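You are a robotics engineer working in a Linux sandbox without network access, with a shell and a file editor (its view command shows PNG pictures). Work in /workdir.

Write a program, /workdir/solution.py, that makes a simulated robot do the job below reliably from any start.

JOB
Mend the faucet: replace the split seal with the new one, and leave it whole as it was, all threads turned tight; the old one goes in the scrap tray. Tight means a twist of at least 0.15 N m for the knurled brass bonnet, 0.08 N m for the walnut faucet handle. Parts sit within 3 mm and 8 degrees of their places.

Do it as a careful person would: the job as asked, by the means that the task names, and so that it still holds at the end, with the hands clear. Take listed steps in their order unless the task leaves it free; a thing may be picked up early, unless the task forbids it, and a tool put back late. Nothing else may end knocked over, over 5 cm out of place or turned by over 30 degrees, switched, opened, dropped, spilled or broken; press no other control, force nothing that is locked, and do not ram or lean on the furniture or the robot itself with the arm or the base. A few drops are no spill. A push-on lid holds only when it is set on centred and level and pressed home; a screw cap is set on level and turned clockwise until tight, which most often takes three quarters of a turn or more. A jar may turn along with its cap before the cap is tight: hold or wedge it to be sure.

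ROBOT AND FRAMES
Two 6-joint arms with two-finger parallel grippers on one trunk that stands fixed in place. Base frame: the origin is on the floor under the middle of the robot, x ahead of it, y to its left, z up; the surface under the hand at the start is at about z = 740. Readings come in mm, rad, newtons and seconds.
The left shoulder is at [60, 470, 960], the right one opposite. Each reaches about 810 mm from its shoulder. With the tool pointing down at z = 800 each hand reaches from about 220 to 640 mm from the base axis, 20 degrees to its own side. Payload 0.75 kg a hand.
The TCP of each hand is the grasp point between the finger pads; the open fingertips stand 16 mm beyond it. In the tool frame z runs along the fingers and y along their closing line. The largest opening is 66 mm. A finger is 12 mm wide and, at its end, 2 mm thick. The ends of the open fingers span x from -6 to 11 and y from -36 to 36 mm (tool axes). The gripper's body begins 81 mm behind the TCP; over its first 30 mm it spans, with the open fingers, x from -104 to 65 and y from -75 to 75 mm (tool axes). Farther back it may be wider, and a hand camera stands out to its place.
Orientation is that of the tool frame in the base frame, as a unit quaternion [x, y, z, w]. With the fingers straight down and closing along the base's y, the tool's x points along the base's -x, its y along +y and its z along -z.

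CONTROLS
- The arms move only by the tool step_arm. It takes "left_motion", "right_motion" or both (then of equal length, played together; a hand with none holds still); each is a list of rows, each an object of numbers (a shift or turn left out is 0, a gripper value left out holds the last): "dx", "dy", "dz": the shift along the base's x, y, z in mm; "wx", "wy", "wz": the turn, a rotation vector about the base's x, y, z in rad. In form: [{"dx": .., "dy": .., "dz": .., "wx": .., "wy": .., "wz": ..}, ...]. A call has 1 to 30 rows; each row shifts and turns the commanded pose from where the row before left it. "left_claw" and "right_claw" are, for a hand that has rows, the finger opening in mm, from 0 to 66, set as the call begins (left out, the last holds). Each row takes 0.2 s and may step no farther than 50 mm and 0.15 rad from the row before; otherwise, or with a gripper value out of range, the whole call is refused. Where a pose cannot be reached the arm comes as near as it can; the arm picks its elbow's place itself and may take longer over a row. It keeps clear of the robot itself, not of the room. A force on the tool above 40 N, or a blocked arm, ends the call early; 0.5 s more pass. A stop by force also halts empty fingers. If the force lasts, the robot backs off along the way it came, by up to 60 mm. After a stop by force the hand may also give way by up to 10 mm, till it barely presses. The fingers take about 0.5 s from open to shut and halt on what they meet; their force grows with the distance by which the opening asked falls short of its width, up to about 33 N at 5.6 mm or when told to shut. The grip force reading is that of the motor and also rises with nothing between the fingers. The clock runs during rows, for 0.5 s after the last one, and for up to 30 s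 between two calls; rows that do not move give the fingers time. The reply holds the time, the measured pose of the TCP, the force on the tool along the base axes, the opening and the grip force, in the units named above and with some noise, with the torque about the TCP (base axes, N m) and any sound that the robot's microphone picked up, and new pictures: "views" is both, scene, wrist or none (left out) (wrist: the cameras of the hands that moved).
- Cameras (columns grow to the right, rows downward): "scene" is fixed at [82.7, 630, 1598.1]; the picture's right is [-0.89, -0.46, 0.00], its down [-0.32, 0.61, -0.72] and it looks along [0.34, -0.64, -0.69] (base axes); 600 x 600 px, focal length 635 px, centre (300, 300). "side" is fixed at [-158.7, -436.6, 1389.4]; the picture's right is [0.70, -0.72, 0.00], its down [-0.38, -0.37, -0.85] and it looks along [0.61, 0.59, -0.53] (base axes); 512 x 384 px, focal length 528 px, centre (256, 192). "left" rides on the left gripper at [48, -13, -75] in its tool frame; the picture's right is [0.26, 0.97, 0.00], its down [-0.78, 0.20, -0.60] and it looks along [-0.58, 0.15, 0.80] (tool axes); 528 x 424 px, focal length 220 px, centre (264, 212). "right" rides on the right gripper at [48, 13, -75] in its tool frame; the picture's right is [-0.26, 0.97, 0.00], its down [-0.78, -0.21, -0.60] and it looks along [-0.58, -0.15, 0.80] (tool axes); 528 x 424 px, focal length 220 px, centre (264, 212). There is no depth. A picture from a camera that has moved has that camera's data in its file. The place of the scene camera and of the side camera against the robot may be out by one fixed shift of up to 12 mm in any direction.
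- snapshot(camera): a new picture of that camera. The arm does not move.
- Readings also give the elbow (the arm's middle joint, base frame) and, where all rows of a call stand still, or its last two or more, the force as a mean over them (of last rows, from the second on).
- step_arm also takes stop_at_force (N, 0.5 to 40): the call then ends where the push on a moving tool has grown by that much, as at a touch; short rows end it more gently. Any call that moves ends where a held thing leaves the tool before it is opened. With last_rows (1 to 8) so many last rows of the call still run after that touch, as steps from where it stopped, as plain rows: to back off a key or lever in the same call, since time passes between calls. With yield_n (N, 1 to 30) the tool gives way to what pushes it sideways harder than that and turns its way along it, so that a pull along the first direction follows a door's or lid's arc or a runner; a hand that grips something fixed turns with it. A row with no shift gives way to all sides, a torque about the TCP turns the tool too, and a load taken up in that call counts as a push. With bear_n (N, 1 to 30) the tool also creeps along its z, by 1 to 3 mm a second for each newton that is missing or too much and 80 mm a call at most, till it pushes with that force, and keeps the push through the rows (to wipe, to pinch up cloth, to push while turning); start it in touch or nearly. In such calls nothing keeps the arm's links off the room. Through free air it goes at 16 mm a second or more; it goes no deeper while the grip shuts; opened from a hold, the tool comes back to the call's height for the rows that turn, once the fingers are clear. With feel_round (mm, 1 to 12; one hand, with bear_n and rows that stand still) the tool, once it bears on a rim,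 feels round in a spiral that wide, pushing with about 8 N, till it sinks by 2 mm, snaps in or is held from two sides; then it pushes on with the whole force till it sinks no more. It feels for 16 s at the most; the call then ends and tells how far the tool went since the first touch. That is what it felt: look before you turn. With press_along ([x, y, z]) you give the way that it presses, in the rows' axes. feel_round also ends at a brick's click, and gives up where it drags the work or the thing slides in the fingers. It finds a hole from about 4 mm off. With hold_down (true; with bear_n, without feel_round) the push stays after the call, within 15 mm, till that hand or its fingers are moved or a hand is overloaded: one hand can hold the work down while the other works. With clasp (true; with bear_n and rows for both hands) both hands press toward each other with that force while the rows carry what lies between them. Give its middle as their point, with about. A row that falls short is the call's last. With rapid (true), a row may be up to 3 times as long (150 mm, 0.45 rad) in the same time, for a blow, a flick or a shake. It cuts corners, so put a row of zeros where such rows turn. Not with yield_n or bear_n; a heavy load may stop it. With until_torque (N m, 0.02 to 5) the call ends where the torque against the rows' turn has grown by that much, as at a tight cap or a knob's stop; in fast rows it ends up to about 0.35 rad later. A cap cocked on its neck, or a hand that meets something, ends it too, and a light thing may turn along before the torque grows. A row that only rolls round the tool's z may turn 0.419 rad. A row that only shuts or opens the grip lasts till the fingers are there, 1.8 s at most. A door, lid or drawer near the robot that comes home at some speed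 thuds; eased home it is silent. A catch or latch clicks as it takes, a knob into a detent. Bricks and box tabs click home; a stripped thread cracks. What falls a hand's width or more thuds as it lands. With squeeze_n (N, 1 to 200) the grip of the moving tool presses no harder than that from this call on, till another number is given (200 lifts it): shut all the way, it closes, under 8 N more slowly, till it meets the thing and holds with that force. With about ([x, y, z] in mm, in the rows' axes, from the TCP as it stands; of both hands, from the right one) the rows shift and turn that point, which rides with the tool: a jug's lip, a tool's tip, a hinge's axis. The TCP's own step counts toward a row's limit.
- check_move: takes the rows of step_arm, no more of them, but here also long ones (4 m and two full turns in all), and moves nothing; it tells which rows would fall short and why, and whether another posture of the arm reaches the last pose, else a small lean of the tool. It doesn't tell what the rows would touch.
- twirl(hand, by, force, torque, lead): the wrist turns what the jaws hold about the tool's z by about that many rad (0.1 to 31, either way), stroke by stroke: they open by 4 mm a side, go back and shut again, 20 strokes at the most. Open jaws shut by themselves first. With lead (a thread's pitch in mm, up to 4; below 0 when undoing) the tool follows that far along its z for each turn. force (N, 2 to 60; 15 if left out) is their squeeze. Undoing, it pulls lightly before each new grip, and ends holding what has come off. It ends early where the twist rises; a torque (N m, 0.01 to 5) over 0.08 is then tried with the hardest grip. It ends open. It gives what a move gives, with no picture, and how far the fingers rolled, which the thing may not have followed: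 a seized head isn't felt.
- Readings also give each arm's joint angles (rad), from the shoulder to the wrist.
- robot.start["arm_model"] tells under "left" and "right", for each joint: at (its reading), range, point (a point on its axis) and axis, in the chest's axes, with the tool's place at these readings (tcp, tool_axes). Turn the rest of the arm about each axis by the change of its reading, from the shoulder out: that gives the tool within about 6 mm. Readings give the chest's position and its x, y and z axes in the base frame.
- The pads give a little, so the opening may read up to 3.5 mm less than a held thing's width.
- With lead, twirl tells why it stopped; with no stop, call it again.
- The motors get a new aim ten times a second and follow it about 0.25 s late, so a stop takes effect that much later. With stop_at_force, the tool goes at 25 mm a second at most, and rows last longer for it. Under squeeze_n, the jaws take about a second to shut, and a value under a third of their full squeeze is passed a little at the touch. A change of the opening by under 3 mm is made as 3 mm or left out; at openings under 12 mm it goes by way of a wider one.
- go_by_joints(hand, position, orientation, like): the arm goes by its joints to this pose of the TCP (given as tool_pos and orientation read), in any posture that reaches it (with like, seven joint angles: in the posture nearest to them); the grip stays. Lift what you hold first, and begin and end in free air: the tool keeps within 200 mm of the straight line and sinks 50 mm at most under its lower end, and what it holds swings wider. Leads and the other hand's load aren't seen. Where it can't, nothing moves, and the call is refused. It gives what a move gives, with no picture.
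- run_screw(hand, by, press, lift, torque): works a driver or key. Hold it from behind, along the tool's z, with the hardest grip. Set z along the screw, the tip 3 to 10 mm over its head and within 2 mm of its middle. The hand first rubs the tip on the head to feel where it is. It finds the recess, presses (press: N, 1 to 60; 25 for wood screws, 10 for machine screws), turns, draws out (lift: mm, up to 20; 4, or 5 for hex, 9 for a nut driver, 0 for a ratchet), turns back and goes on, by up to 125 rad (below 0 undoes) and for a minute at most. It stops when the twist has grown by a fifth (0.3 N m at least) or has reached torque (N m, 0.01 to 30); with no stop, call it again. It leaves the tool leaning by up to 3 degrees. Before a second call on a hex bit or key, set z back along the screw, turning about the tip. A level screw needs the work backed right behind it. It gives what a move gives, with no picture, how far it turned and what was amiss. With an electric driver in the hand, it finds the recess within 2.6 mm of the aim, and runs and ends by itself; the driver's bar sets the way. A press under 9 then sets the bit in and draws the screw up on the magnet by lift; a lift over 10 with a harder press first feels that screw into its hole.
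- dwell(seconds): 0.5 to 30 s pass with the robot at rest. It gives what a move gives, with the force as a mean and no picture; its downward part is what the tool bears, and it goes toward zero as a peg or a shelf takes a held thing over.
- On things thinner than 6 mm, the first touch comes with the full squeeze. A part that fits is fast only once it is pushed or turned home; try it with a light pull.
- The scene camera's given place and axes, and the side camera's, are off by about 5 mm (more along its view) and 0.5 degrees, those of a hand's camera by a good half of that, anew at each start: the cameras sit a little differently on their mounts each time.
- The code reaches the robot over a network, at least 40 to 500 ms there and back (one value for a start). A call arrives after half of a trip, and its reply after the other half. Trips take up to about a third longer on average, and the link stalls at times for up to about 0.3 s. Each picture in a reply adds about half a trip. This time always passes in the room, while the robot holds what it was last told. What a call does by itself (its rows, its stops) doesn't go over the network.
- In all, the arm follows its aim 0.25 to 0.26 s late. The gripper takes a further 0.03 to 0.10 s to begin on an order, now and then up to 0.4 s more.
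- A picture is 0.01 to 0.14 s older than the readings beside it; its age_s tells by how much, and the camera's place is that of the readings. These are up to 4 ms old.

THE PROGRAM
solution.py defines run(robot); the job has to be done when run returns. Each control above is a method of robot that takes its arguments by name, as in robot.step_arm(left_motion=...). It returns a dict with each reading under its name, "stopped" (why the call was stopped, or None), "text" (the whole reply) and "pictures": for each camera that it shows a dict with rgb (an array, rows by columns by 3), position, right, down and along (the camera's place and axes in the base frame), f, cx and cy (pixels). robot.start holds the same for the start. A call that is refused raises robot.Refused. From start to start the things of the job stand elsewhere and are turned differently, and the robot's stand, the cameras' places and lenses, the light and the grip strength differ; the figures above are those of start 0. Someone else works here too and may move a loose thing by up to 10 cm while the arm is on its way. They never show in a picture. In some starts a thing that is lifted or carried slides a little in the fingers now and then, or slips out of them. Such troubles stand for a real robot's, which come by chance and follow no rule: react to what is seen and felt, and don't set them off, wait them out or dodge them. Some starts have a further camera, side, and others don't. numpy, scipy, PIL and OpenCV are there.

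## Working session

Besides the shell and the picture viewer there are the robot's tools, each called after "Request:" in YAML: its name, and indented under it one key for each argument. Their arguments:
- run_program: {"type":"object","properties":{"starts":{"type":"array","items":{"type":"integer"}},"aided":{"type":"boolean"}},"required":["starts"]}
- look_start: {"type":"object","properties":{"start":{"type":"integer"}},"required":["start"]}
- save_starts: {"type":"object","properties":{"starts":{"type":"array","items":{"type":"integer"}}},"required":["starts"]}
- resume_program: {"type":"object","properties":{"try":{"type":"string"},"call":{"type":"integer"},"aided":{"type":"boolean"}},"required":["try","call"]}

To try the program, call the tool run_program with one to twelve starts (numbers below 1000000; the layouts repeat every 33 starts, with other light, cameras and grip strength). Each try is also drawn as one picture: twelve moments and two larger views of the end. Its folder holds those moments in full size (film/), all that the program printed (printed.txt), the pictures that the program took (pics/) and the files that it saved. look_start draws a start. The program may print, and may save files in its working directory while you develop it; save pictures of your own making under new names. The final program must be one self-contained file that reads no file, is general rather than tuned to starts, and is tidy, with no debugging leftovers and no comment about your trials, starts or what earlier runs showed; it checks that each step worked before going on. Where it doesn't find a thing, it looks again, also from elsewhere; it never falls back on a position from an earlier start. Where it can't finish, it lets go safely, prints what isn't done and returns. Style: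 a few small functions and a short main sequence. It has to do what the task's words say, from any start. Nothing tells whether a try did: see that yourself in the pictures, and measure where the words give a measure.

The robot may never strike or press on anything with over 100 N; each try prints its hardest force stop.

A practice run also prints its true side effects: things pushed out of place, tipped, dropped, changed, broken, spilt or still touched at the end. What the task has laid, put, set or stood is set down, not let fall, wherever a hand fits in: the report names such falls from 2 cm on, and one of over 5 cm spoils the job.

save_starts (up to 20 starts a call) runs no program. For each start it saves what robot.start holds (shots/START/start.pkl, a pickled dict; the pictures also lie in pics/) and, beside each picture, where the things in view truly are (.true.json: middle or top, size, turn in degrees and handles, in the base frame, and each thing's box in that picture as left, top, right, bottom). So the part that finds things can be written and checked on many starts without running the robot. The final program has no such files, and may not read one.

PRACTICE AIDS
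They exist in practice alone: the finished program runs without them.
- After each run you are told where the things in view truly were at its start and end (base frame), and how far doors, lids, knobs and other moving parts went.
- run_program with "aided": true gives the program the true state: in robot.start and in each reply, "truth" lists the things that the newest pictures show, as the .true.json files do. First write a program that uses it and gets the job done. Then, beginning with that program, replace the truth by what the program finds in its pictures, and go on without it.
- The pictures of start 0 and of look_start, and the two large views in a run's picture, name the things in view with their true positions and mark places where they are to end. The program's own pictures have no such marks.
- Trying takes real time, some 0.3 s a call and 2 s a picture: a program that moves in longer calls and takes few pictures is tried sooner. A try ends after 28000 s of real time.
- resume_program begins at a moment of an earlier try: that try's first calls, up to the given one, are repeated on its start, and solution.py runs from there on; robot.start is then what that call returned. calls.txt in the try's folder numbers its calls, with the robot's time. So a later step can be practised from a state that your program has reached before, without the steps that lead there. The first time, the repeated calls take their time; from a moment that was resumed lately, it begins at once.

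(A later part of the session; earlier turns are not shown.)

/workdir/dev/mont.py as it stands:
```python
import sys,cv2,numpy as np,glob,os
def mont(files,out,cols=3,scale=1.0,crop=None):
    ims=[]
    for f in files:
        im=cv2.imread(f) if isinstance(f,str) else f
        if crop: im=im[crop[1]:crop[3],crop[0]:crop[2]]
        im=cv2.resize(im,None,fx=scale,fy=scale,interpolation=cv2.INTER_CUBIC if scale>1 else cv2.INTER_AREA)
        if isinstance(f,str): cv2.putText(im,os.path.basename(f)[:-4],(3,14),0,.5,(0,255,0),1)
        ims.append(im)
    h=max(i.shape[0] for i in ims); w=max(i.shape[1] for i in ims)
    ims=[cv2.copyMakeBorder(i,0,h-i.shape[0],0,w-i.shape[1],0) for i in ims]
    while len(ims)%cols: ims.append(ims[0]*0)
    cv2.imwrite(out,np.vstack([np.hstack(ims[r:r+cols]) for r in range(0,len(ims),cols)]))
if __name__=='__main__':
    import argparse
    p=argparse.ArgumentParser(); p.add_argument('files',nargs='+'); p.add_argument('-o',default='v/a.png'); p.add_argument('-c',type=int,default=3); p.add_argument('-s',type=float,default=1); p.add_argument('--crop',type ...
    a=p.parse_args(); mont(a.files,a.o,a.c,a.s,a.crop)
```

View /workdir/runs/050_start142/film.png

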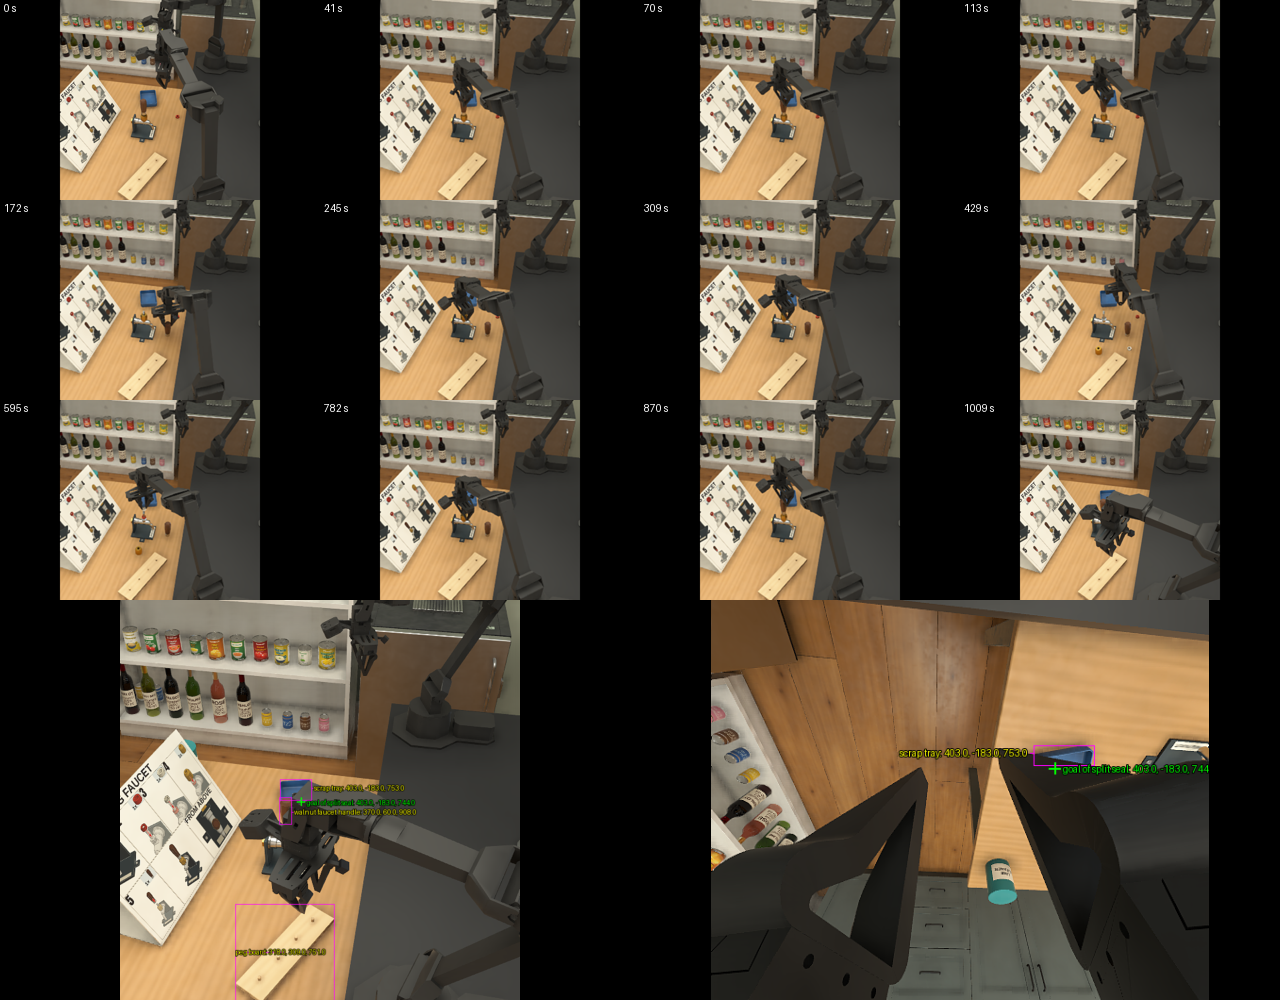

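```bash
cd /workdir && python3 - <<'E'
import cv2,numpy as np
a=cv2.imread('runs/050_start142/pics/359_right.png'); b=cv2.imread('runs/050_start142/pics/708_left.png'); c=cv2.imread('runs/050_start142/pics/569_left.png')
cv2.imwrite('v/b.png',np.hstack([a,c,b]))
E
grep -n "left the tool" -B2 -A3 runs/050_start143/calls.txt | cut -c1-200 | head -20; ls runs/050_start143/pics | grep png | tr '\n' ' '
```

```text
000_left.png 000_right.png 000_scene.png 000_side.png 004_left.png 007_left.png 010_left.png 012_left.png 015_left.png 017_left.png 020_left.png 022_left.png 026_left.png 1020_left.png 198_left.png 206_left.png 210_right.png 212_right.png 214_right.png 216_right.png 219_right.png 221_right.png 224_right.png 226_right.png 230_right.png 232_right.png 237_left.png 240_left.png 243_left.png 246_left.png 374_left.png 376_left.png 378_left.png 388_left.png 391_left.png 416_left.png 418_left.png 420_left.png 429_left.png 433_left.png 466_left.png 468_left.png 470_left.png 482_left.png 487_right.png 492_right.png 495_right.png 497_right.png 499_right.png 508_right.png 509_right.png 514_left.png 522_left.png 525_left.png 527_left.png 554_left.png 573_left.png 576_left.png 597_left.png 600_left.png 602_left.png 616_left.png 633_left.png 636_left.png 647_left.png 650_left.png 652_left.png 666_left.png 795_left.png 798_left.png 810_left.png 813_left.png 815_left.png 817_left.png 829_left.png 833_left.png 844_left.png 847_left.png 849_left.png 864_left.png 
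```

View /workdir/v/a.png

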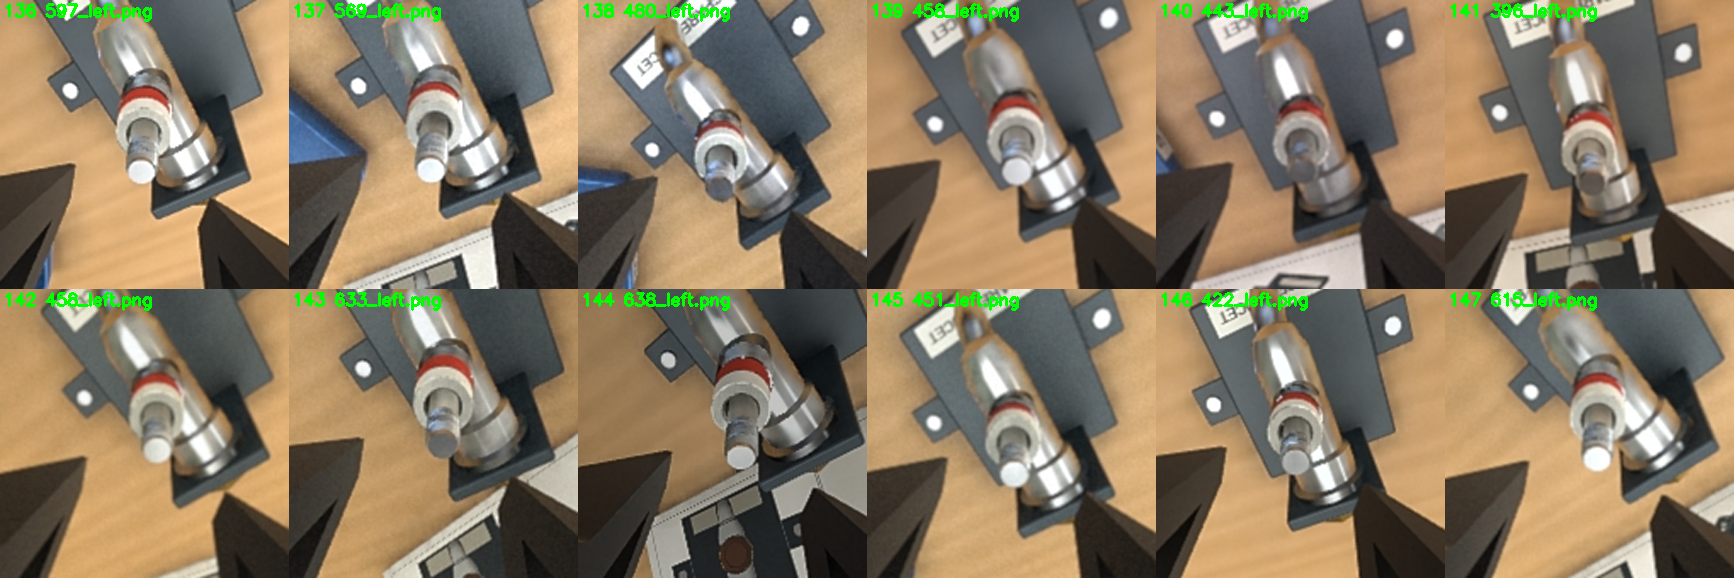

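View /workdir/v/b.png

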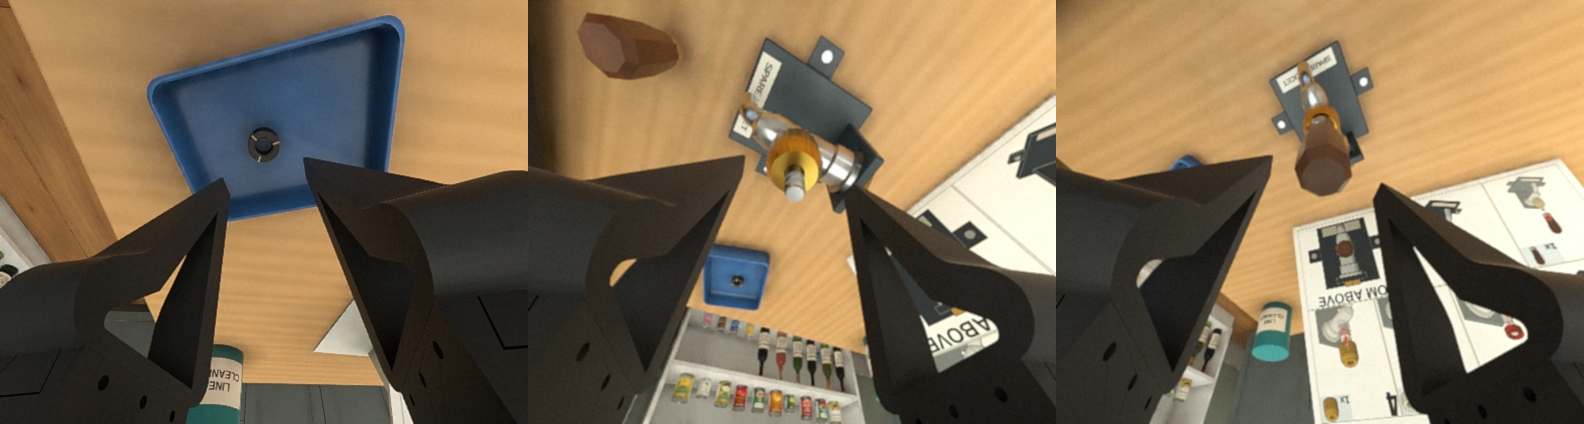

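```bash
cd /workdir; python3 - <<'E'
import cv2,numpy as np
n=['198_left','206_left','226_right','232_right','237_left','246_left']
ims=[cv2.putText(cv2.imread(f'runs/050_start143/pics/{k}.png'),k,(5,20),0,.7,(0,255,0),2) for k in n]
cv2.imwrite('v/b.png',np.vstack([np.hstack(ims[:3]),np.hstack(ims[3:])]))
E
grep -n -i "stop" runs/050_start143/calls.txt | cut -c1-160 | head -20; sed -n 185,205p runs/050_start143/calls.txt | cut -c1-160
```

```text
185 318.6 s snapshot
186 320.5 s step_arm
187 326.5 s step_arm
188 326.8 s snapshot
189 328.6 s step_arm
190 328.9 s snapshot
191 334.9 s step_arm
192 340.8 s step_arm
193 341.1 s snapshot
194 346.7 s step_arm
195 347.0 s snapshot
196 355.0 s step_arm
197 356.2 s step_arm
198 360.0 s step_arm
199 360.3 s snapshot
200 366.8 s step_arm
201 372.1 s step_arm
202 372.4 s snapshot
203 378.0 s step_arm
204 378.3 s snapshot
205 382.1 s step_arm
```

View /workdir/v/b.png

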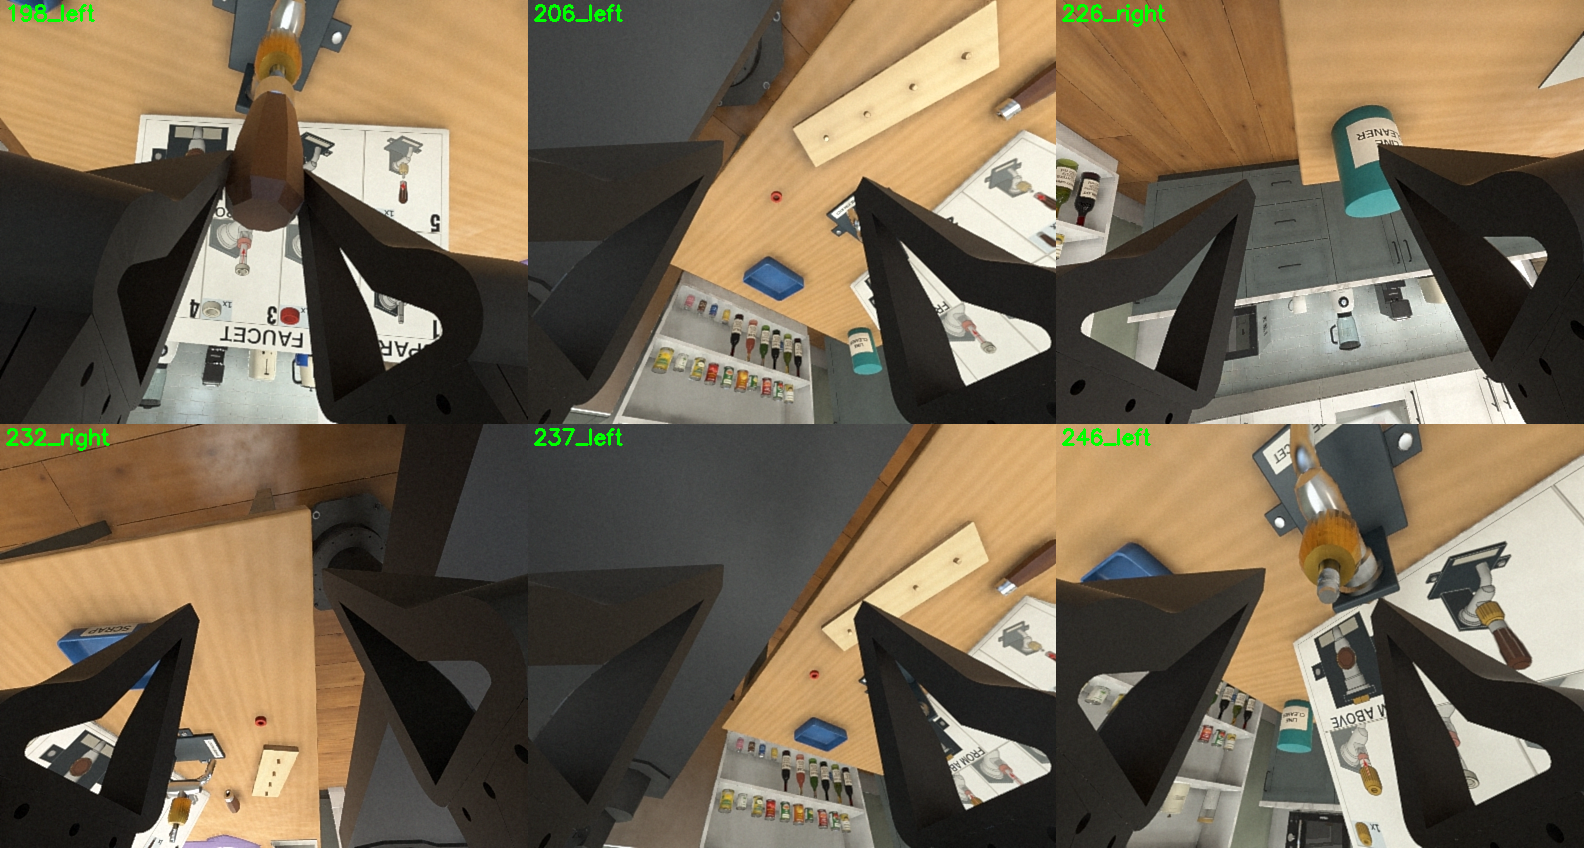

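Request:
run_program:
  starts: [148,149,150,151,152,153,154,155,156,157,158,159]

```text
start 148: the program ran to its end; ended at 820 s after 477 calls; force stops 0; side effects: none; picture: runs/051_start148/film.png
truly, at the start (base frame, mm): new seal middle [458.0, 21.0, 744.0], turned 120.0 degrees; knurled brass bonnet middle [420.0, 110.0, 845.0], turned -90.0 degrees; walnut faucet handle middle [420.0, 110.0, 908.0], turned -90.0 degrees; scrap top [394.0, -97.0, 744.0], turned -93.0 degrees; scrap tray middle [394.0, -97.0, 753.0], turned -93.0 degrees; peg board middle [397.0, 339.0, 751.0], turned -108.0 degrees; leaflet middle [629.0, 138.0, 873.0], turned -88.0 degrees
truly, at the end (base frame, mm): white friction ring middle [273.0, 201.0, 744.0], turned -96.0 degrees; knurled brass bonnet middle [272.0, 25.0, 755.0], turned -17.0 degrees; walnut faucet handle middle [304.0, 111.0, 782.0], turned -173.0 degrees; split seal middle [397.0, -102.0, 748.0], turned 111.0 degrees; scrap top [394.0, -97.0, 744.0], turned -93.0 degrees; peg board middle [397.0, 339.0, 751.0], turned -108.0 degrees
Trouble: the new seal is not where it was
Trouble: no hand gets at the new seal
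Trouble: no hand gets at the new seal
Trouble: no hand gets at the new seal
Trouble: no hand gets at the new seal
Trouble: no hand gets at the new seal
Trouble: the new seal is nowhere to be seen
Trouble: the new seal is nowhere to be seen
Not done: mount the new seal, mount the friction ring, mount the bonnet, mount the handle.

start 149: the program ran to its end; ended at 1282 s after 935 calls; force stops 0; side effects: none; picture: runs/051_start149/film.png
truly, at the start (base frame, mm): new seal middle [443.0, -51.0, 744.0], turned -25.0 degrees; knurled brass bonnet middle [470.0, 60.0, 845.0], turned -90.0 degrees; walnut faucet handle middle [470.0, 60.0, 908.0], turned -90.0 degrees; scrap top [415.0, -187.0, 744.0], turned 42.0 degrees; scrap tray middle [415.0, -187.0, 753.0], turned 42.0 degrees
truly, at the end (base frame, mm): knurled brass bonnet middle [470.0, 60.0, 846.0], turned -73.0 degrees; walnut faucet handle middle [470.0, 60.0, 908.0], turned -110.0 degrees; split seal middle [415.0, -192.0, 748.0], turned -106.0 degrees; scrap top [415.0, -187.0, 744.0], turned 42.0 degrees; peg board middle [464.0, 325.0, 751.0], turned -90.0 degrees; scrap tray middle [415.0, -187.0, 753.0], turned 42.0 degrees
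The faucet is mended.

start 150: the program ran to its end; ended at 1246 s after 884 calls; force stops 0; side effects: none; picture: runs/051_start150/film.png
truly, at the start (base frame, mm): new seal middle [386.0, 137.0, 744.0], turned -82.0 degrees; knurled brass bonnet middle [470.0, 60.0, 845.0], turned -90.0 degrees; walnut faucet handle middle [470.0, 60.0, 908.0], turned -90.0 degrees; scrap top [451.0, -124.0, 744.0], turned 140.0 degrees; scrap tray middle [451.0, -124.0, 753.0], turned 140.0 degrees; peg board middle [444.0, 322.0, 751.0], turned -60.0 degrees
truly, at the end (base frame, mm): new seal middle [470.0, 60.0, 845.0], turned -32.0 degrees; knurled brass bonnet middle [470.0, 60.0, 846.0], turned -94.0 degrees; walnut faucet handle middle [470.0, 60.0, 908.0], turned -112.0 degrees; split seal middle [453.0, -129.0, 748.0], turned -35.0 degrees; scrap top [451.0, -124.0, 744.0], turned 140.0 degrees; peg board middle [444.0, 322.0, 751.0], turned -60.0 degrees
The faucet is mended.

start 151: the program ran to its end; ended at 1026 s after 687 calls; force stops 0; side effects: none; picture: runs/051_start151/film.png
truly, at the start (base frame, mm): new seal middle [332.0, -215.0, 744.0], turned -148.0 degrees; knurled brass bonnet middle [370.0, 60.0, 845.0], turned -90.0 degrees; walnut faucet handle middle [370.0, 60.0, 908.0], turned -90.0 degrees; scrap top [408.0, -108.0, 744.0], turned -16.0 degrees; scrap tray middle [408.0, -108.0, 753.0], turned -16.0 degrees; peg board middle [410.0, 335.0, 751.0], turned -75.0 degrees; leaflet middle [622.0, 154.0, 873.0], turned -97.0 degrees
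truly, at the end (base frame, mm): new seal middle [370.0, 60.0, 845.0], turned 171.0 degrees; knurled brass bonnet middle [370.0, 60.0, 846.0], turned 16.0 degrees; walnut faucet handle middle [370.0, 60.0, 908.0], turned -163.0 degrees; split seal middle [410.0, -110.0, 748.0], turned -50.0 degrees; scrap top [409.0, -107.0, 744.0], turned -16.0 degrees; peg board middle [410.0, 335.0, 751.0], turned -75.0 degrees
Trouble: the left arm was stopped (stopped in row 2 (left hand): the held thing left the tool; the commanded pose is now the measured one)
The faucet is mended.

start 152: the program ran to its end; ended at 842 s after 544 calls; force stops 0; side effects: none; picture: runs/051_start152/film.png
truly, at the start (base frame, mm): new seal middle [345.0, 96.0, 744.0], turned -2.0 degrees; knurled brass bonnet middle [470.0, 210.0, 845.0], turned -90.0 degrees; walnut faucet handle middle [470.0, 210.0, 908.0], turned -90.0 degrees; scrap top [381.0, -42.0, 744.0], turned -93.0 degrees; peg board middle [374.0, 414.0, 751.0], turned -61.0 degrees; scrap tray middle [381.0, -42.0, 753.0], turned -93.0 degrees; leaflet middle [670.0, 238.0, 873.0], turned -99.0 degrees
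truly, at the end (base frame, mm): new seal middle [470.0, 210.0, 845.0], turned 11.0 degrees; knurled brass bonnet middle [470.0, 210.0, 846.0], turned -161.0 degrees; walnut faucet handle middle [470.0, 210.0, 908.0], turned -165.0 degrees; split seal middle [381.0, -35.0, 748.0], turned 125.0 degrees; scrap top [381.0, -42.0, 744.0], turned -93.0 degrees; peg board middle [374.0, 414.0, 751.0], turned -61.0 degrees
The faucet is mended.

start 153: the program ran to its end; ended at 1728 s after 953 calls; force stops 0; side effects: none; picture: runs/051_start153/film.png
truly, at the start (base frame, mm): new seal middle [372.0, -111.0, 744.0], turned 10.0 degrees; knurled brass bonnet middle [420.0, 10.0, 845.0], turned -90.0 degrees; walnut faucet handle middle [420.0, 10.0, 908.0], turned -90.0 degrees; scrap top [331.0, -226.0, 744.0], turned -148.0 degrees; scrap tray middle [331.0, -226.0, 753.0], turned -148.0 degrees; peg board middle [341.0, 253.0, 751.0], turned -104.0 degrees
truly, at the end (base frame, mm): new seal middle [420.0, 9.0, 844.0], turned -12.0 degrees; knurled brass bonnet middle [420.0, 10.0, 846.0], turned -80.0 degrees; walnut faucet handle middle [420.0, 10.0, 908.0], turned -107.0 degrees; split seal middle [332.0, -234.0, 748.0], turned 26.0 degrees; scrap top [331.0, -226.0, 744.0], turned -148.0 degrees; peg board middle [341.0, 253.0, 751.0], turned -104.0 degrees; scrap tray middle [331.0, -226.0, 753.0], turned -148.0 degrees
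The faucet is mended.

start 154: the program ran to its end; ended at 1540 s after 903 calls; force stops 0; side effects: none; picture: runs/051_start154/film.png
truly, at the start (base frame, mm): new seal middle [378.0, 11.0, 744.0], turned 116.0 degrees; knurled brass bonnet middle [470.0, 60.0, 845.0], turned -90.0 degrees; walnut faucet handle middle [470.0, 60.0, 908.0], turned -90.0 degrees; scrap top [470.0, -93.0, 744.0], turned 84.0 degrees; peg board middle [295.0, 165.0, 751.0], turned -95.0 degrees; scrap tray middle [470.0, -93.0, 753.0], turned 84.0 degrees
truly, at the end (base frame, mm): new seal middle [469.0, 60.0, 844.0], turned 149.0 degrees; knurled brass bonnet middle [470.0, 60.0, 846.0], turned -75.0 degrees; walnut faucet handle middle [470.0, 60.0, 908.0], turned -120.0 degrees; split seal middle [472.0, -94.0, 748.0], turned -168.0 degrees; scrap top [470.0, -93.0, 744.0], turned 84.0 degrees; peg board middle [295.0, 165.0, 751.0], turned -95.0 degrees
Trouble: the new seal is not where it was
The faucet is mended.

start 155: the program ran to its end; ended at 1034 s after 645 calls; force stops 0; side effects: none; picture: runs/051_start155/film.png
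truly, at the start (base frame, mm): new seal middle [457.0, -35.0, 744.0], turned -60.0 degrees; knurled brass bonnet middle [370.0, 60.0, 845.0], turned -90.0 degrees; walnut faucet handle middle [370.0, 60.0, 908.0], turned -90.0 degrees; scrap top [353.0, -129.0, 744.0], turned -138.0 degrees; scrap tray middle [353.0, -129.0, 753.0], turned -138.0 degrees; peg board middle [397.0, 339.0, 751.0], turned -109.0 degrees; leaflet middle [612.0, 151.0, 873.0], turned -88.0 degrees
truly, at the end (base frame, mm): new seal middle [370.0, 60.0, 845.0], turned -128.0 degrees; knurled brass bonnet middle [370.0, 60.0, 846.0], turned 170.0 degrees; walnut faucet handle middle [370.0, 60.0, 908.0], turned -169.0 degrees; split seal middle [358.0, -136.0, 748.0], turned 39.0 degrees; scrap top [353.0, -129.0, 744.0], turned -138.0 degrees; peg board middle [397.0, 339.0, 751.0], turned -109.0 degrees; scrap tray middle [353.0, -129.0, 753.0], turned -138.0 degrees
The faucet is mended.

start 156: the program ran to its end; ended at 1233 s after 831 calls; force stops 0; side effects: none; picture: runs/051_start156/film.png
truly, at the start (base frame, mm): new seal middle [388.0, 3.0, 744.0], turned 4.0 degrees; knurled brass bonnet middle [470.0, 60.0, 845.0], turned -90.0 degrees; walnut faucet handle middle [470.0, 60.0, 908.0], turned -90.0 degrees; scrap top [433.0, -97.0, 744.0], turned 88.0 degrees; scrap tray middle [433.0, -97.0, 753.0], turned 88.0 degrees
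truly, at the end (base frame, mm): new seal middle [470.0, 59.0, 844.0], turned -1.0 degrees; knurled brass bonnet middle [470.0, 60.0, 846.0], turned -74.0 degrees; walnut faucet handle middle [470.0, 60.0, 909.0], turned -107.0 degrees; split seal middle [435.0, -103.0, 748.0], turned -71.0 degrees; scrap top [433.0, -97.0, 744.0], turned 88.0 degrees; peg board middle [507.0, 313.0, 751.0], turned -111.0 degrees
The faucet is mended.

start 157: the program ran to its end; ended at 1010 s after 586 calls; force stops 0; side effects: none; picture: runs/051_start157/film.png
truly, at the start (base frame, mm): new seal middle [286.0, 19.0, 744.0], turned 35.0 degrees; knurled brass bonnet middle [370.0, 60.0, 845.0], turned -90.0 degrees; walnut faucet handle middle [370.0, 60.0, 908.0], turned -90.0 degrees; scrap top [395.0, -99.0, 744.0], turned -144.0 degrees; scrap tray middle [395.0, -99.0, 753.0], turned -144.0 degrees; peg board middle [362.0, 288.0, 751.0], turned -117.0 degrees
truly, at the end (base frame, mm): new seal middle [370.0, 60.0, 845.0], turned 72.0 degrees; knurled brass bonnet middle [370.0, 60.0, 846.0], turned 36.0 degrees; walnut faucet handle middle [370.0, 60.0, 908.0], turned -165.0 degrees; split seal middle [401.0, -107.0, 748.0], turned -111.0 degrees; scrap top [395.0, -99.0, 744.0], turned -144.0 degrees; peg board middle [362.0, 288.0, 751.0], turned -117.0 degrees
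The faucet is mended.

start 158: the program ran to its end; ended at 1522 s after 947 calls; force stops 0; side effects: none; picture: runs/051_start158/film.png
truly, at the start (base frame, mm): new seal middle [389.0, -195.0, 744.0], turned 108.0 degrees; knurled brass bonnet middle [470.0, 60.0, 845.0], turned -90.0 degrees; walnut faucet handle middle [470.0, 60.0, 908.0], turned -90.0 degrees; scrap top [391.0, -87.0, 744.0], turned 0.0 degrees; scrap tray middle [391.0, -87.0, 753.0], turned 0.0 degrees; peg board middle [421.0, 294.0, 751.0], turned -73.0 degrees
truly, at the end (base frame, mm): new seal middle [470.0, 60.0, 844.0], turned 29.0 degrees; knurled brass bonnet middle [470.0, 60.0, 846.0], turned -95.0 degrees; walnut faucet handle middle [470.0, 60.0, 908.0], turned -107.0 degrees; split seal middle [392.0, -94.0, 748.0], turned 14.0 degrees; scrap top [391.0, -87.0, 744.0], turned 0.0 degrees; peg board middle [421.0, 294.0, 751.0], turned -73.0 degrees
The faucet is mended.

start 159: the program ran to its end; ended at 1236 s after 854 calls; force stops 0; side effects: none; picture: runs/051_start159/film.png
truly, at the start (base frame, mm): new seal middle [425.0, -24.0, 744.0], turned 104.0 degrees; knurled brass bonnet middle [470.0, 60.0, 845.0], turned -90.0 degrees; walnut faucet handle middle [470.0, 60.0, 908.0], turned -90.0 degrees; scrap top [519.0, -170.0, 744.0], turned -51.0 degrees; peg board middle [369.0, 306.0, 751.0], turned -68.0 degrees; scrap tray middle [519.0, -170.0, 753.0], turned -51.0 degrees
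truly, at the end (base frame, mm): new seal middle [470.0, 60.0, 844.0], turned 60.0 degrees; knurled brass bonnet middle [470.0, 60.0, 846.0], turned -90.0 degrees; walnut faucet handle middle [470.0, 60.0, 908.0], turned -105.0 degrees; split seal middle [520.0, -175.0, 748.0], turned -108.0 degrees; scrap top [516.0, -164.0, 744.0], turned -51.0 degrees; peg board middle [369.0, 306.0, 751.0], turned -68.0 degrees
The faucet is mended.
```

```bash
cd /workdir; ls runs/051_start148/pics | grep png | tr '\n' ' '; cat dev/core.py; cat dev/replay.py; cat dev/an47.py
```

```text
000_left.png 000_right.png 000_scene.png 000_side.png 004_left.png 007_left.png 009_left.png 012_left.png 014_left.png 017_left.png 019_left.png 021_left.png 025_left.png 107_left.png 109_left.png 112_left.png 123_left.png 126_left.png 217_left.png 219_left.png 222_left.png 231_left.png 234_left.png 253_left.png 255_left.png 258_left.png 267_left.png 270_left.png 288_left.png 290_left.png 292_left.png 302_left.png 305_right.png 307_right.png 310_right.png 312_right.png 314_right.png 316_right.png 318_right.png 321_right.png 342_right.png 345_right.png 347_right.png 349_right.png 359_right.png 360_right.png 365_left.png 372_left.png 376_right.png 379_right.png 386_right.png 389_right.png 392_right.png 399_right.png 402_right.png 405_right.png 411_right.png 415_right.png 418_right.png 424_right.png 427_right.png 430_right.png 434_right.png 437_right.png 440_right.png 446_right.png 449_right.png 453_right.png 456_right.png 459_right.png 462_right.png 466_left.png 469_left.png 473_left.png 476_left.png 479_left.png 482_left.png 488_left.png 491_left.png 495_left.png 498_left.png 501_left.png 504_left.png 508_right.png 511_right.png 514_right.png 518_right.png 521_right.png 524_right.png import glob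,pickle,sys,json
sys.path.insert(0,'/workdir/dev')
for _f in sorted(glob.glob('/workdir/src/*.py')): exec(compile(open(_f).read(),_f,'exec'))
from mont import mont
np.set_printoptions(precision=2,suppress=True,linewidth=200)
def truth(i):
    th={}
    for f in glob.glob(f'/workdir/shots/{i%33}/pics/*.true.json'):
        for t in json.load(open(f))['things']: th[t['name']]=t
    return th
def campose(p): return frame(squared_up([p['right'],p['down'],p['along']]),p['position'])
def toolpose(r,h): return frame(Rotation.from_quat(r[h+'_orientation']).as_matrix(),r[h+'_tool_pos'])
def show(view,pts=(),s=3,c=None,size=(520,400),gamma=1,pose=None,px=()):
    im=cv2.resize((255*(view.rgb[...,::-1]/255)**gamma).astype('u1'),None,fx=s,fy=s,interpolation=cv2.INTER_CUBIC)
    uv=view.project(np.array(pts).reshape(-1,3),pose)
    for a in uv: cv2.circle(im,tuple(map(int,np.clip((a+.5)*s,-9999,9999))),1,(0,255,0),-1)
    for a in px: cv2.circle(im,tuple(map(int,(a+.5)*s)),1,(255,0,255),-1)
    c=uv.mean(0) if c is None else np.array(c)
    return cv2.getRectSubPix(im,size,tuple(map(float,c*s)))
def note(*a): pass
def tag(*a): pass
def true_at(*a): pass
def keep(*a): pass
def load(run):
    out=[]
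    for i,d in enumerate(pickle.load(open(f'/workdir/runs/{run}/views.pkl','rb'))):
        v=View(dict(rgb=d['rgb'],f=220.4,cx=264.,cy=212.),d['q'],d['width']); v.__dict__.update({k:d[k] for k in d if k!='rgb'}); v.i=i; out.append(v)
    return out
def drawfit(v,part,T,txt='',s=3,size=(260,260)):
    p=outline(part,T,v)[0][0]; im=show(v,carry(T,p),s=s,size=size,gamma=.7)
    for k,l in enumerate(txt.split('\n')): cv2.putText(im,l,(3,13+14*k),0,.42,(255,0,0),1)
    return im
NAMES={HANDLE:'walnut faucet handle',BONNET:'knurled brass bonnet',RING:'white friction ring',OLD_SEAL:'split seal',NEW_SEAL:'new seal'}
_STATE={'time':0}
from core import *
import os,re
class R:
    def __init__(s,n): s.start=pickle.load(open(f'/workdir/shots/{n}/start.pkl','rb'))
def pics(run,arm):
    out=[]
    for f in sorted(glob.glob(f'/workdir/runs/{run}/pics/*_{arm.hand}.png'),key=lambda f:int(os.path.basename(f).split('_')[0]))[1:]:
        p=json.load(open(f[:-4]+'.json')); p['rgb']=cv2.imread(f)[...,::-1].copy()
        T=arm.stated(p)@inverse(arm.mount); way=T[:2,3]-arm.chain.points[0,:2]; q=None
        for roll in (0,1.5,-1.5,2.8,-2.8):
            q=arm.chain.solve(T,np.array([-arm.side*np.arctan2(way[1],way[0]),.3,1.5,0,1.2,roll]))
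            if q is not None and abs(q[3])<1 and abs(q[5])<3.15: break
        v=View(p,q,65.9); v.n=int(os.path.basename(f).split('_')[0]); out.append(v)
    return out
def place(arm,vs):
    for v in vs: v.pose=arm.tool(v.q)@arm.camera_mount()
def setup(run):
    job=Job(R(int(re.search(r'start(\d+)',run).group(1))))
    L,Rv=pics(run,job.left),pics(run,job.right)
    while True:
        place(job.left,L[:1])
        score,plate=match_plate(L[0],(230,-150),(620,380),np.radians(range(-12,13,4)))
        ok=fit_plate(L[0],inverse(plate)@L[0].pose) is not None
        if score>.45 and ok: break
        print(run,'first look rejected',score,plate[:2,3],ok); L=L[1:]
    for a in (job.left,job.right): a.base=inverse(plate)@a.base
    return job,L,Rv
def calib(arm,vs):
    ok=[]
    for v in vs:
        place(arm,[v]); ok.append(int(learn_from(arm,v)))
    fit_fingers(arm,vs); fit_errors(arm); return ok
def stored(f,level=0,count=8):
    from bench2 import brighten
    d=pickle.load(open(f,'rb'))
    def mk(o):
        v=View.__new__(View); v.__dict__.update(o); v.rgb=brighten(v.rgb,level); return v
    return [mk(o) for o in d["L"][:count]],[mk(o) for o in d["R"][:count]],d['shoulder']
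"""calibrate the runs' pictures offline and store the views"""
import core
from replay import *
for run in sys.argv[1:]:
    core.note=lambda *a: print(run,*a)
    job,L,Rv=setup(run); core.note=lambda *a:0
    calib(job.left,L[:8]); place(job.left,L)
    if len(Rv)>7: calib(job.right,Rv[:5]); place(job.right,Rv)
    pickle.dump(dict(L=[v.__dict__ for v in L],R=[v.__dict__ for v in Rv],shoulder=job.left.shoulder()),open(f'/tmp/{run}.pkl','wb'))
```

View /workdir/runs/051_start148/film.png

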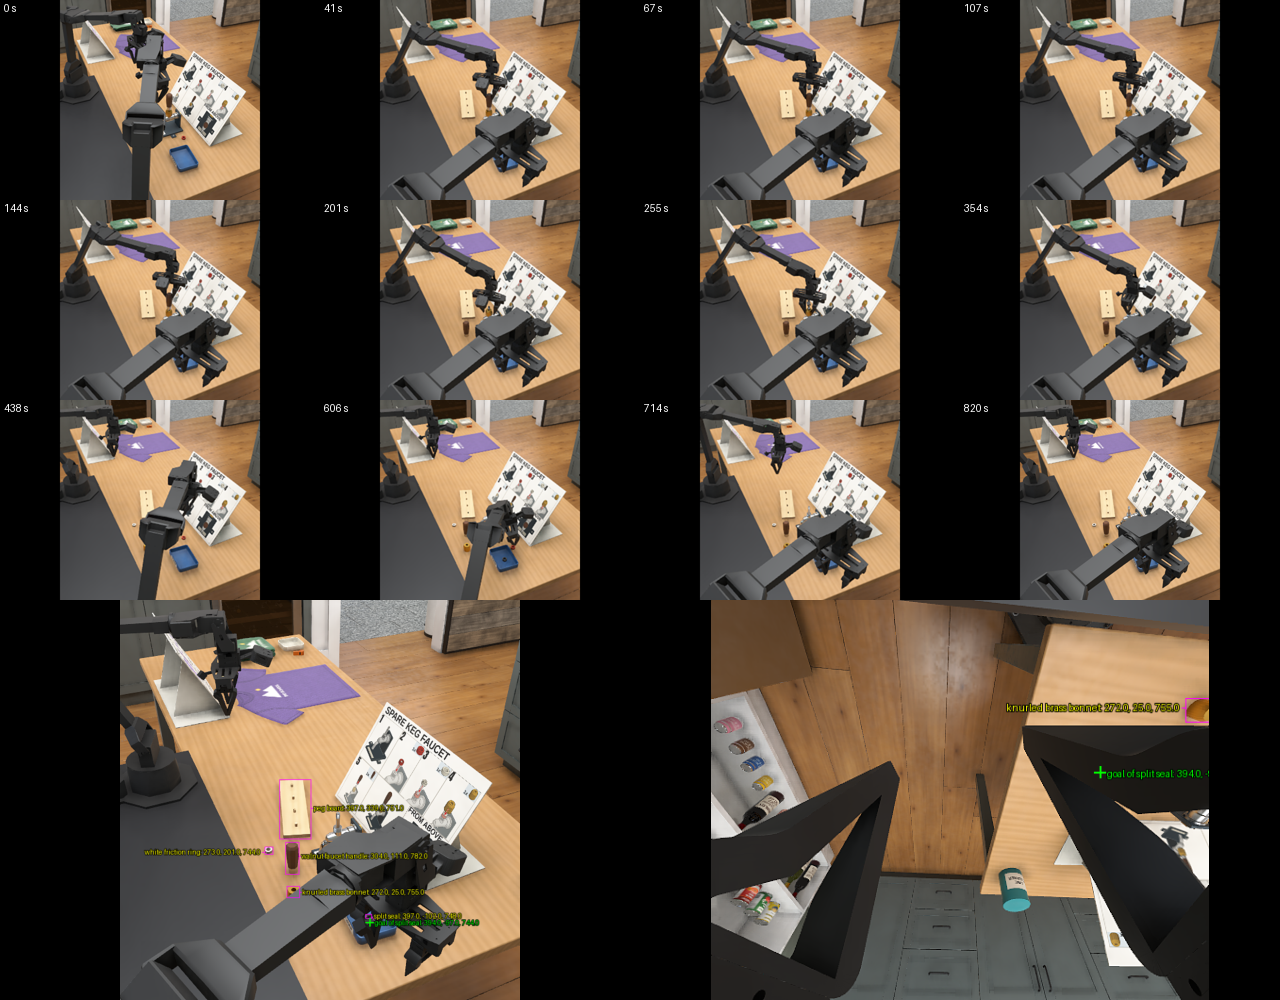

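```bash
cd /workdir && python3 - <<'E'
import cv2,numpy as np
n=['360_right','365_left','372_left','376_right','379_right','389_right']
ims=[cv2.putText(cv2.imread(f'runs/051_start148/pics/{k}.png'),k,(5,20),0,.7,(0,255,0),2) for k in n]
cv2.imwrite('v/b.png',np.vstack([np.hstack(ims[:3]),np.hstack(ims[3:])]))
E
python3 dev/an47.py 051_start148; ls shots | tr '\n' ' ' | cut -c1-900
```

```text
0 1 10 1000 1001 1002 1003 1004 1005 1006 1007 1008 1009 1010 1011 1012 1013 1014 1015 1016 1017 1018 1019 1020 1021 1022 1023 1024 1025 1026 1027 1028 1029 1030 1031 1032 1033 1034 1035 1036 1037 1038 1039 1040 1041 1042 1043 1044 1045 1046 1047 1048 1049 1050 1051 1052 1053 1054 1055 1056 1057 1058 1059 1060 1061 1062 1063 1064 1065 1066 1067 1068 1069 1070 1071 1072 1073 1074 1075 1076 1077 1078 1079 1080 1081 1082 1083 1084 1085 1086 1087 1088 1089 1090 1091 1092 1093 1094 1095 1096 1097 1098 1099 11 1100 1101 1102 1103 1104 1105 1106 1107 1108 1109 111 1110 1111 1112 1113 1114 1115 1116 1117 1118 1119 112 1120 1121 1122 1123 1124 1125 1126 1127 1128 1129 113 1130 1131 1132 1133 1134 114 115 116 117 118 119 12 120 121 122 123 124 125 126 127 128 129 13 130 131 132 133 134 14 15 16 17 18 19 2 20 21 22 23 24 25 26 27 28 29 3 30 31 32 4 5 6 7 8 9 94 Traceback (most recent call last):
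  File "/workdir/dev/an47.py", line 6, in <module>
    job,L,Rv=setup(run); core.note=lambda *a:0
             ~~~~~^^^^^
  File "/workdir/dev/replay.py", line 18, in setup
    job=Job(R(int(re.search(r'start(\d+)',run).group(1))))
            ~^^^^^^^^^^^^^^^^^^^^^^^^^^^^^^^^^^^^^^^^^^^^
  File "/workdir/dev/replay.py", line 4, in __init__
    def __init__(s,n): s.start=pickle.load(open(f'/workdir/shots/{n}/start.pkl','rb'))
                                           ~~~~^^^^^^^^^^^^^^^^^^^^^^^^^^^^^^^^^^^^^^
FileNotFoundError: [Errno 2] No such file or directory: '/workdir/shots/148/start.pkl'
```

View /workdir/v/b.png

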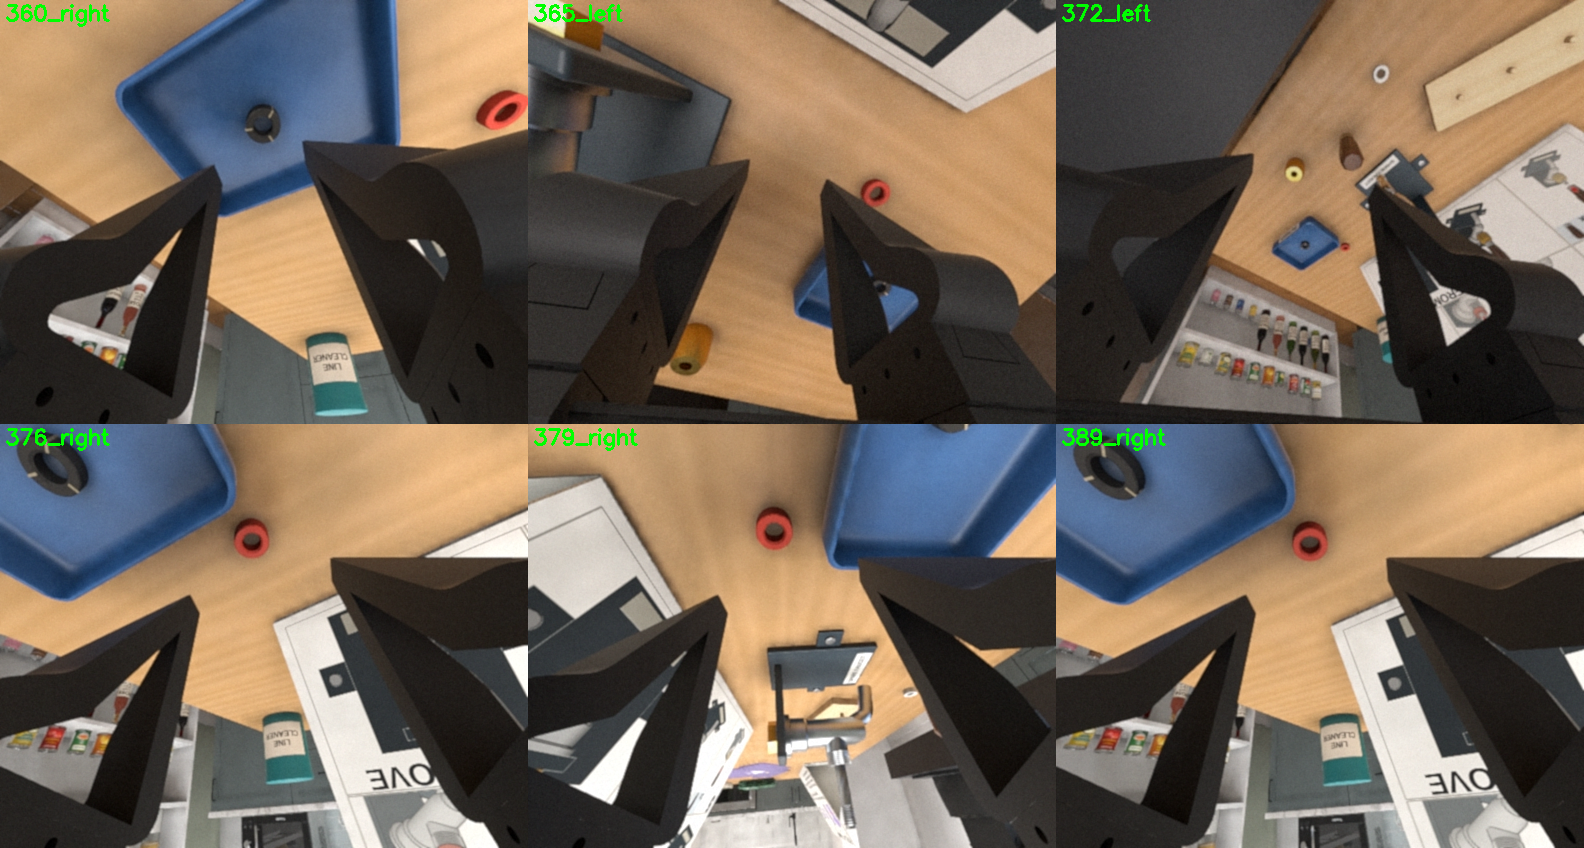

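Request:
save_starts:
  starts: [148,153,159,151,154,158]

```text
shots/148: start.pkl, pics/000_scene.true.json, pics/000_right.true.json, pics/000_left.true.json, pics/000_side.true.json
shots/153: start.pkl, pics/000_scene.true.json, pics/000_right.true.json, pics/000_left.true.json, pics/000_side.true.json
shots/159: start.pkl, pics/000_scene.true.json, pics/000_right.true.json, pics/000_left.true.json, pics/000_side.true.json
shots/151: start.pkl, pics/000_scene.true.json, pics/000_right.true.json, pics/000_left.true.json, pics/000_side.true.json
shots/154: start.pkl, pics/000_scene.true.json, pics/000_right.true.json, pics/000_left.true.json, pics/000_side.true.json
shots/158: start.pkl, pics/000_scene.true.json, pics/000_right.true.json, pics/000_left.true.json, pics/000_side.true.json
```

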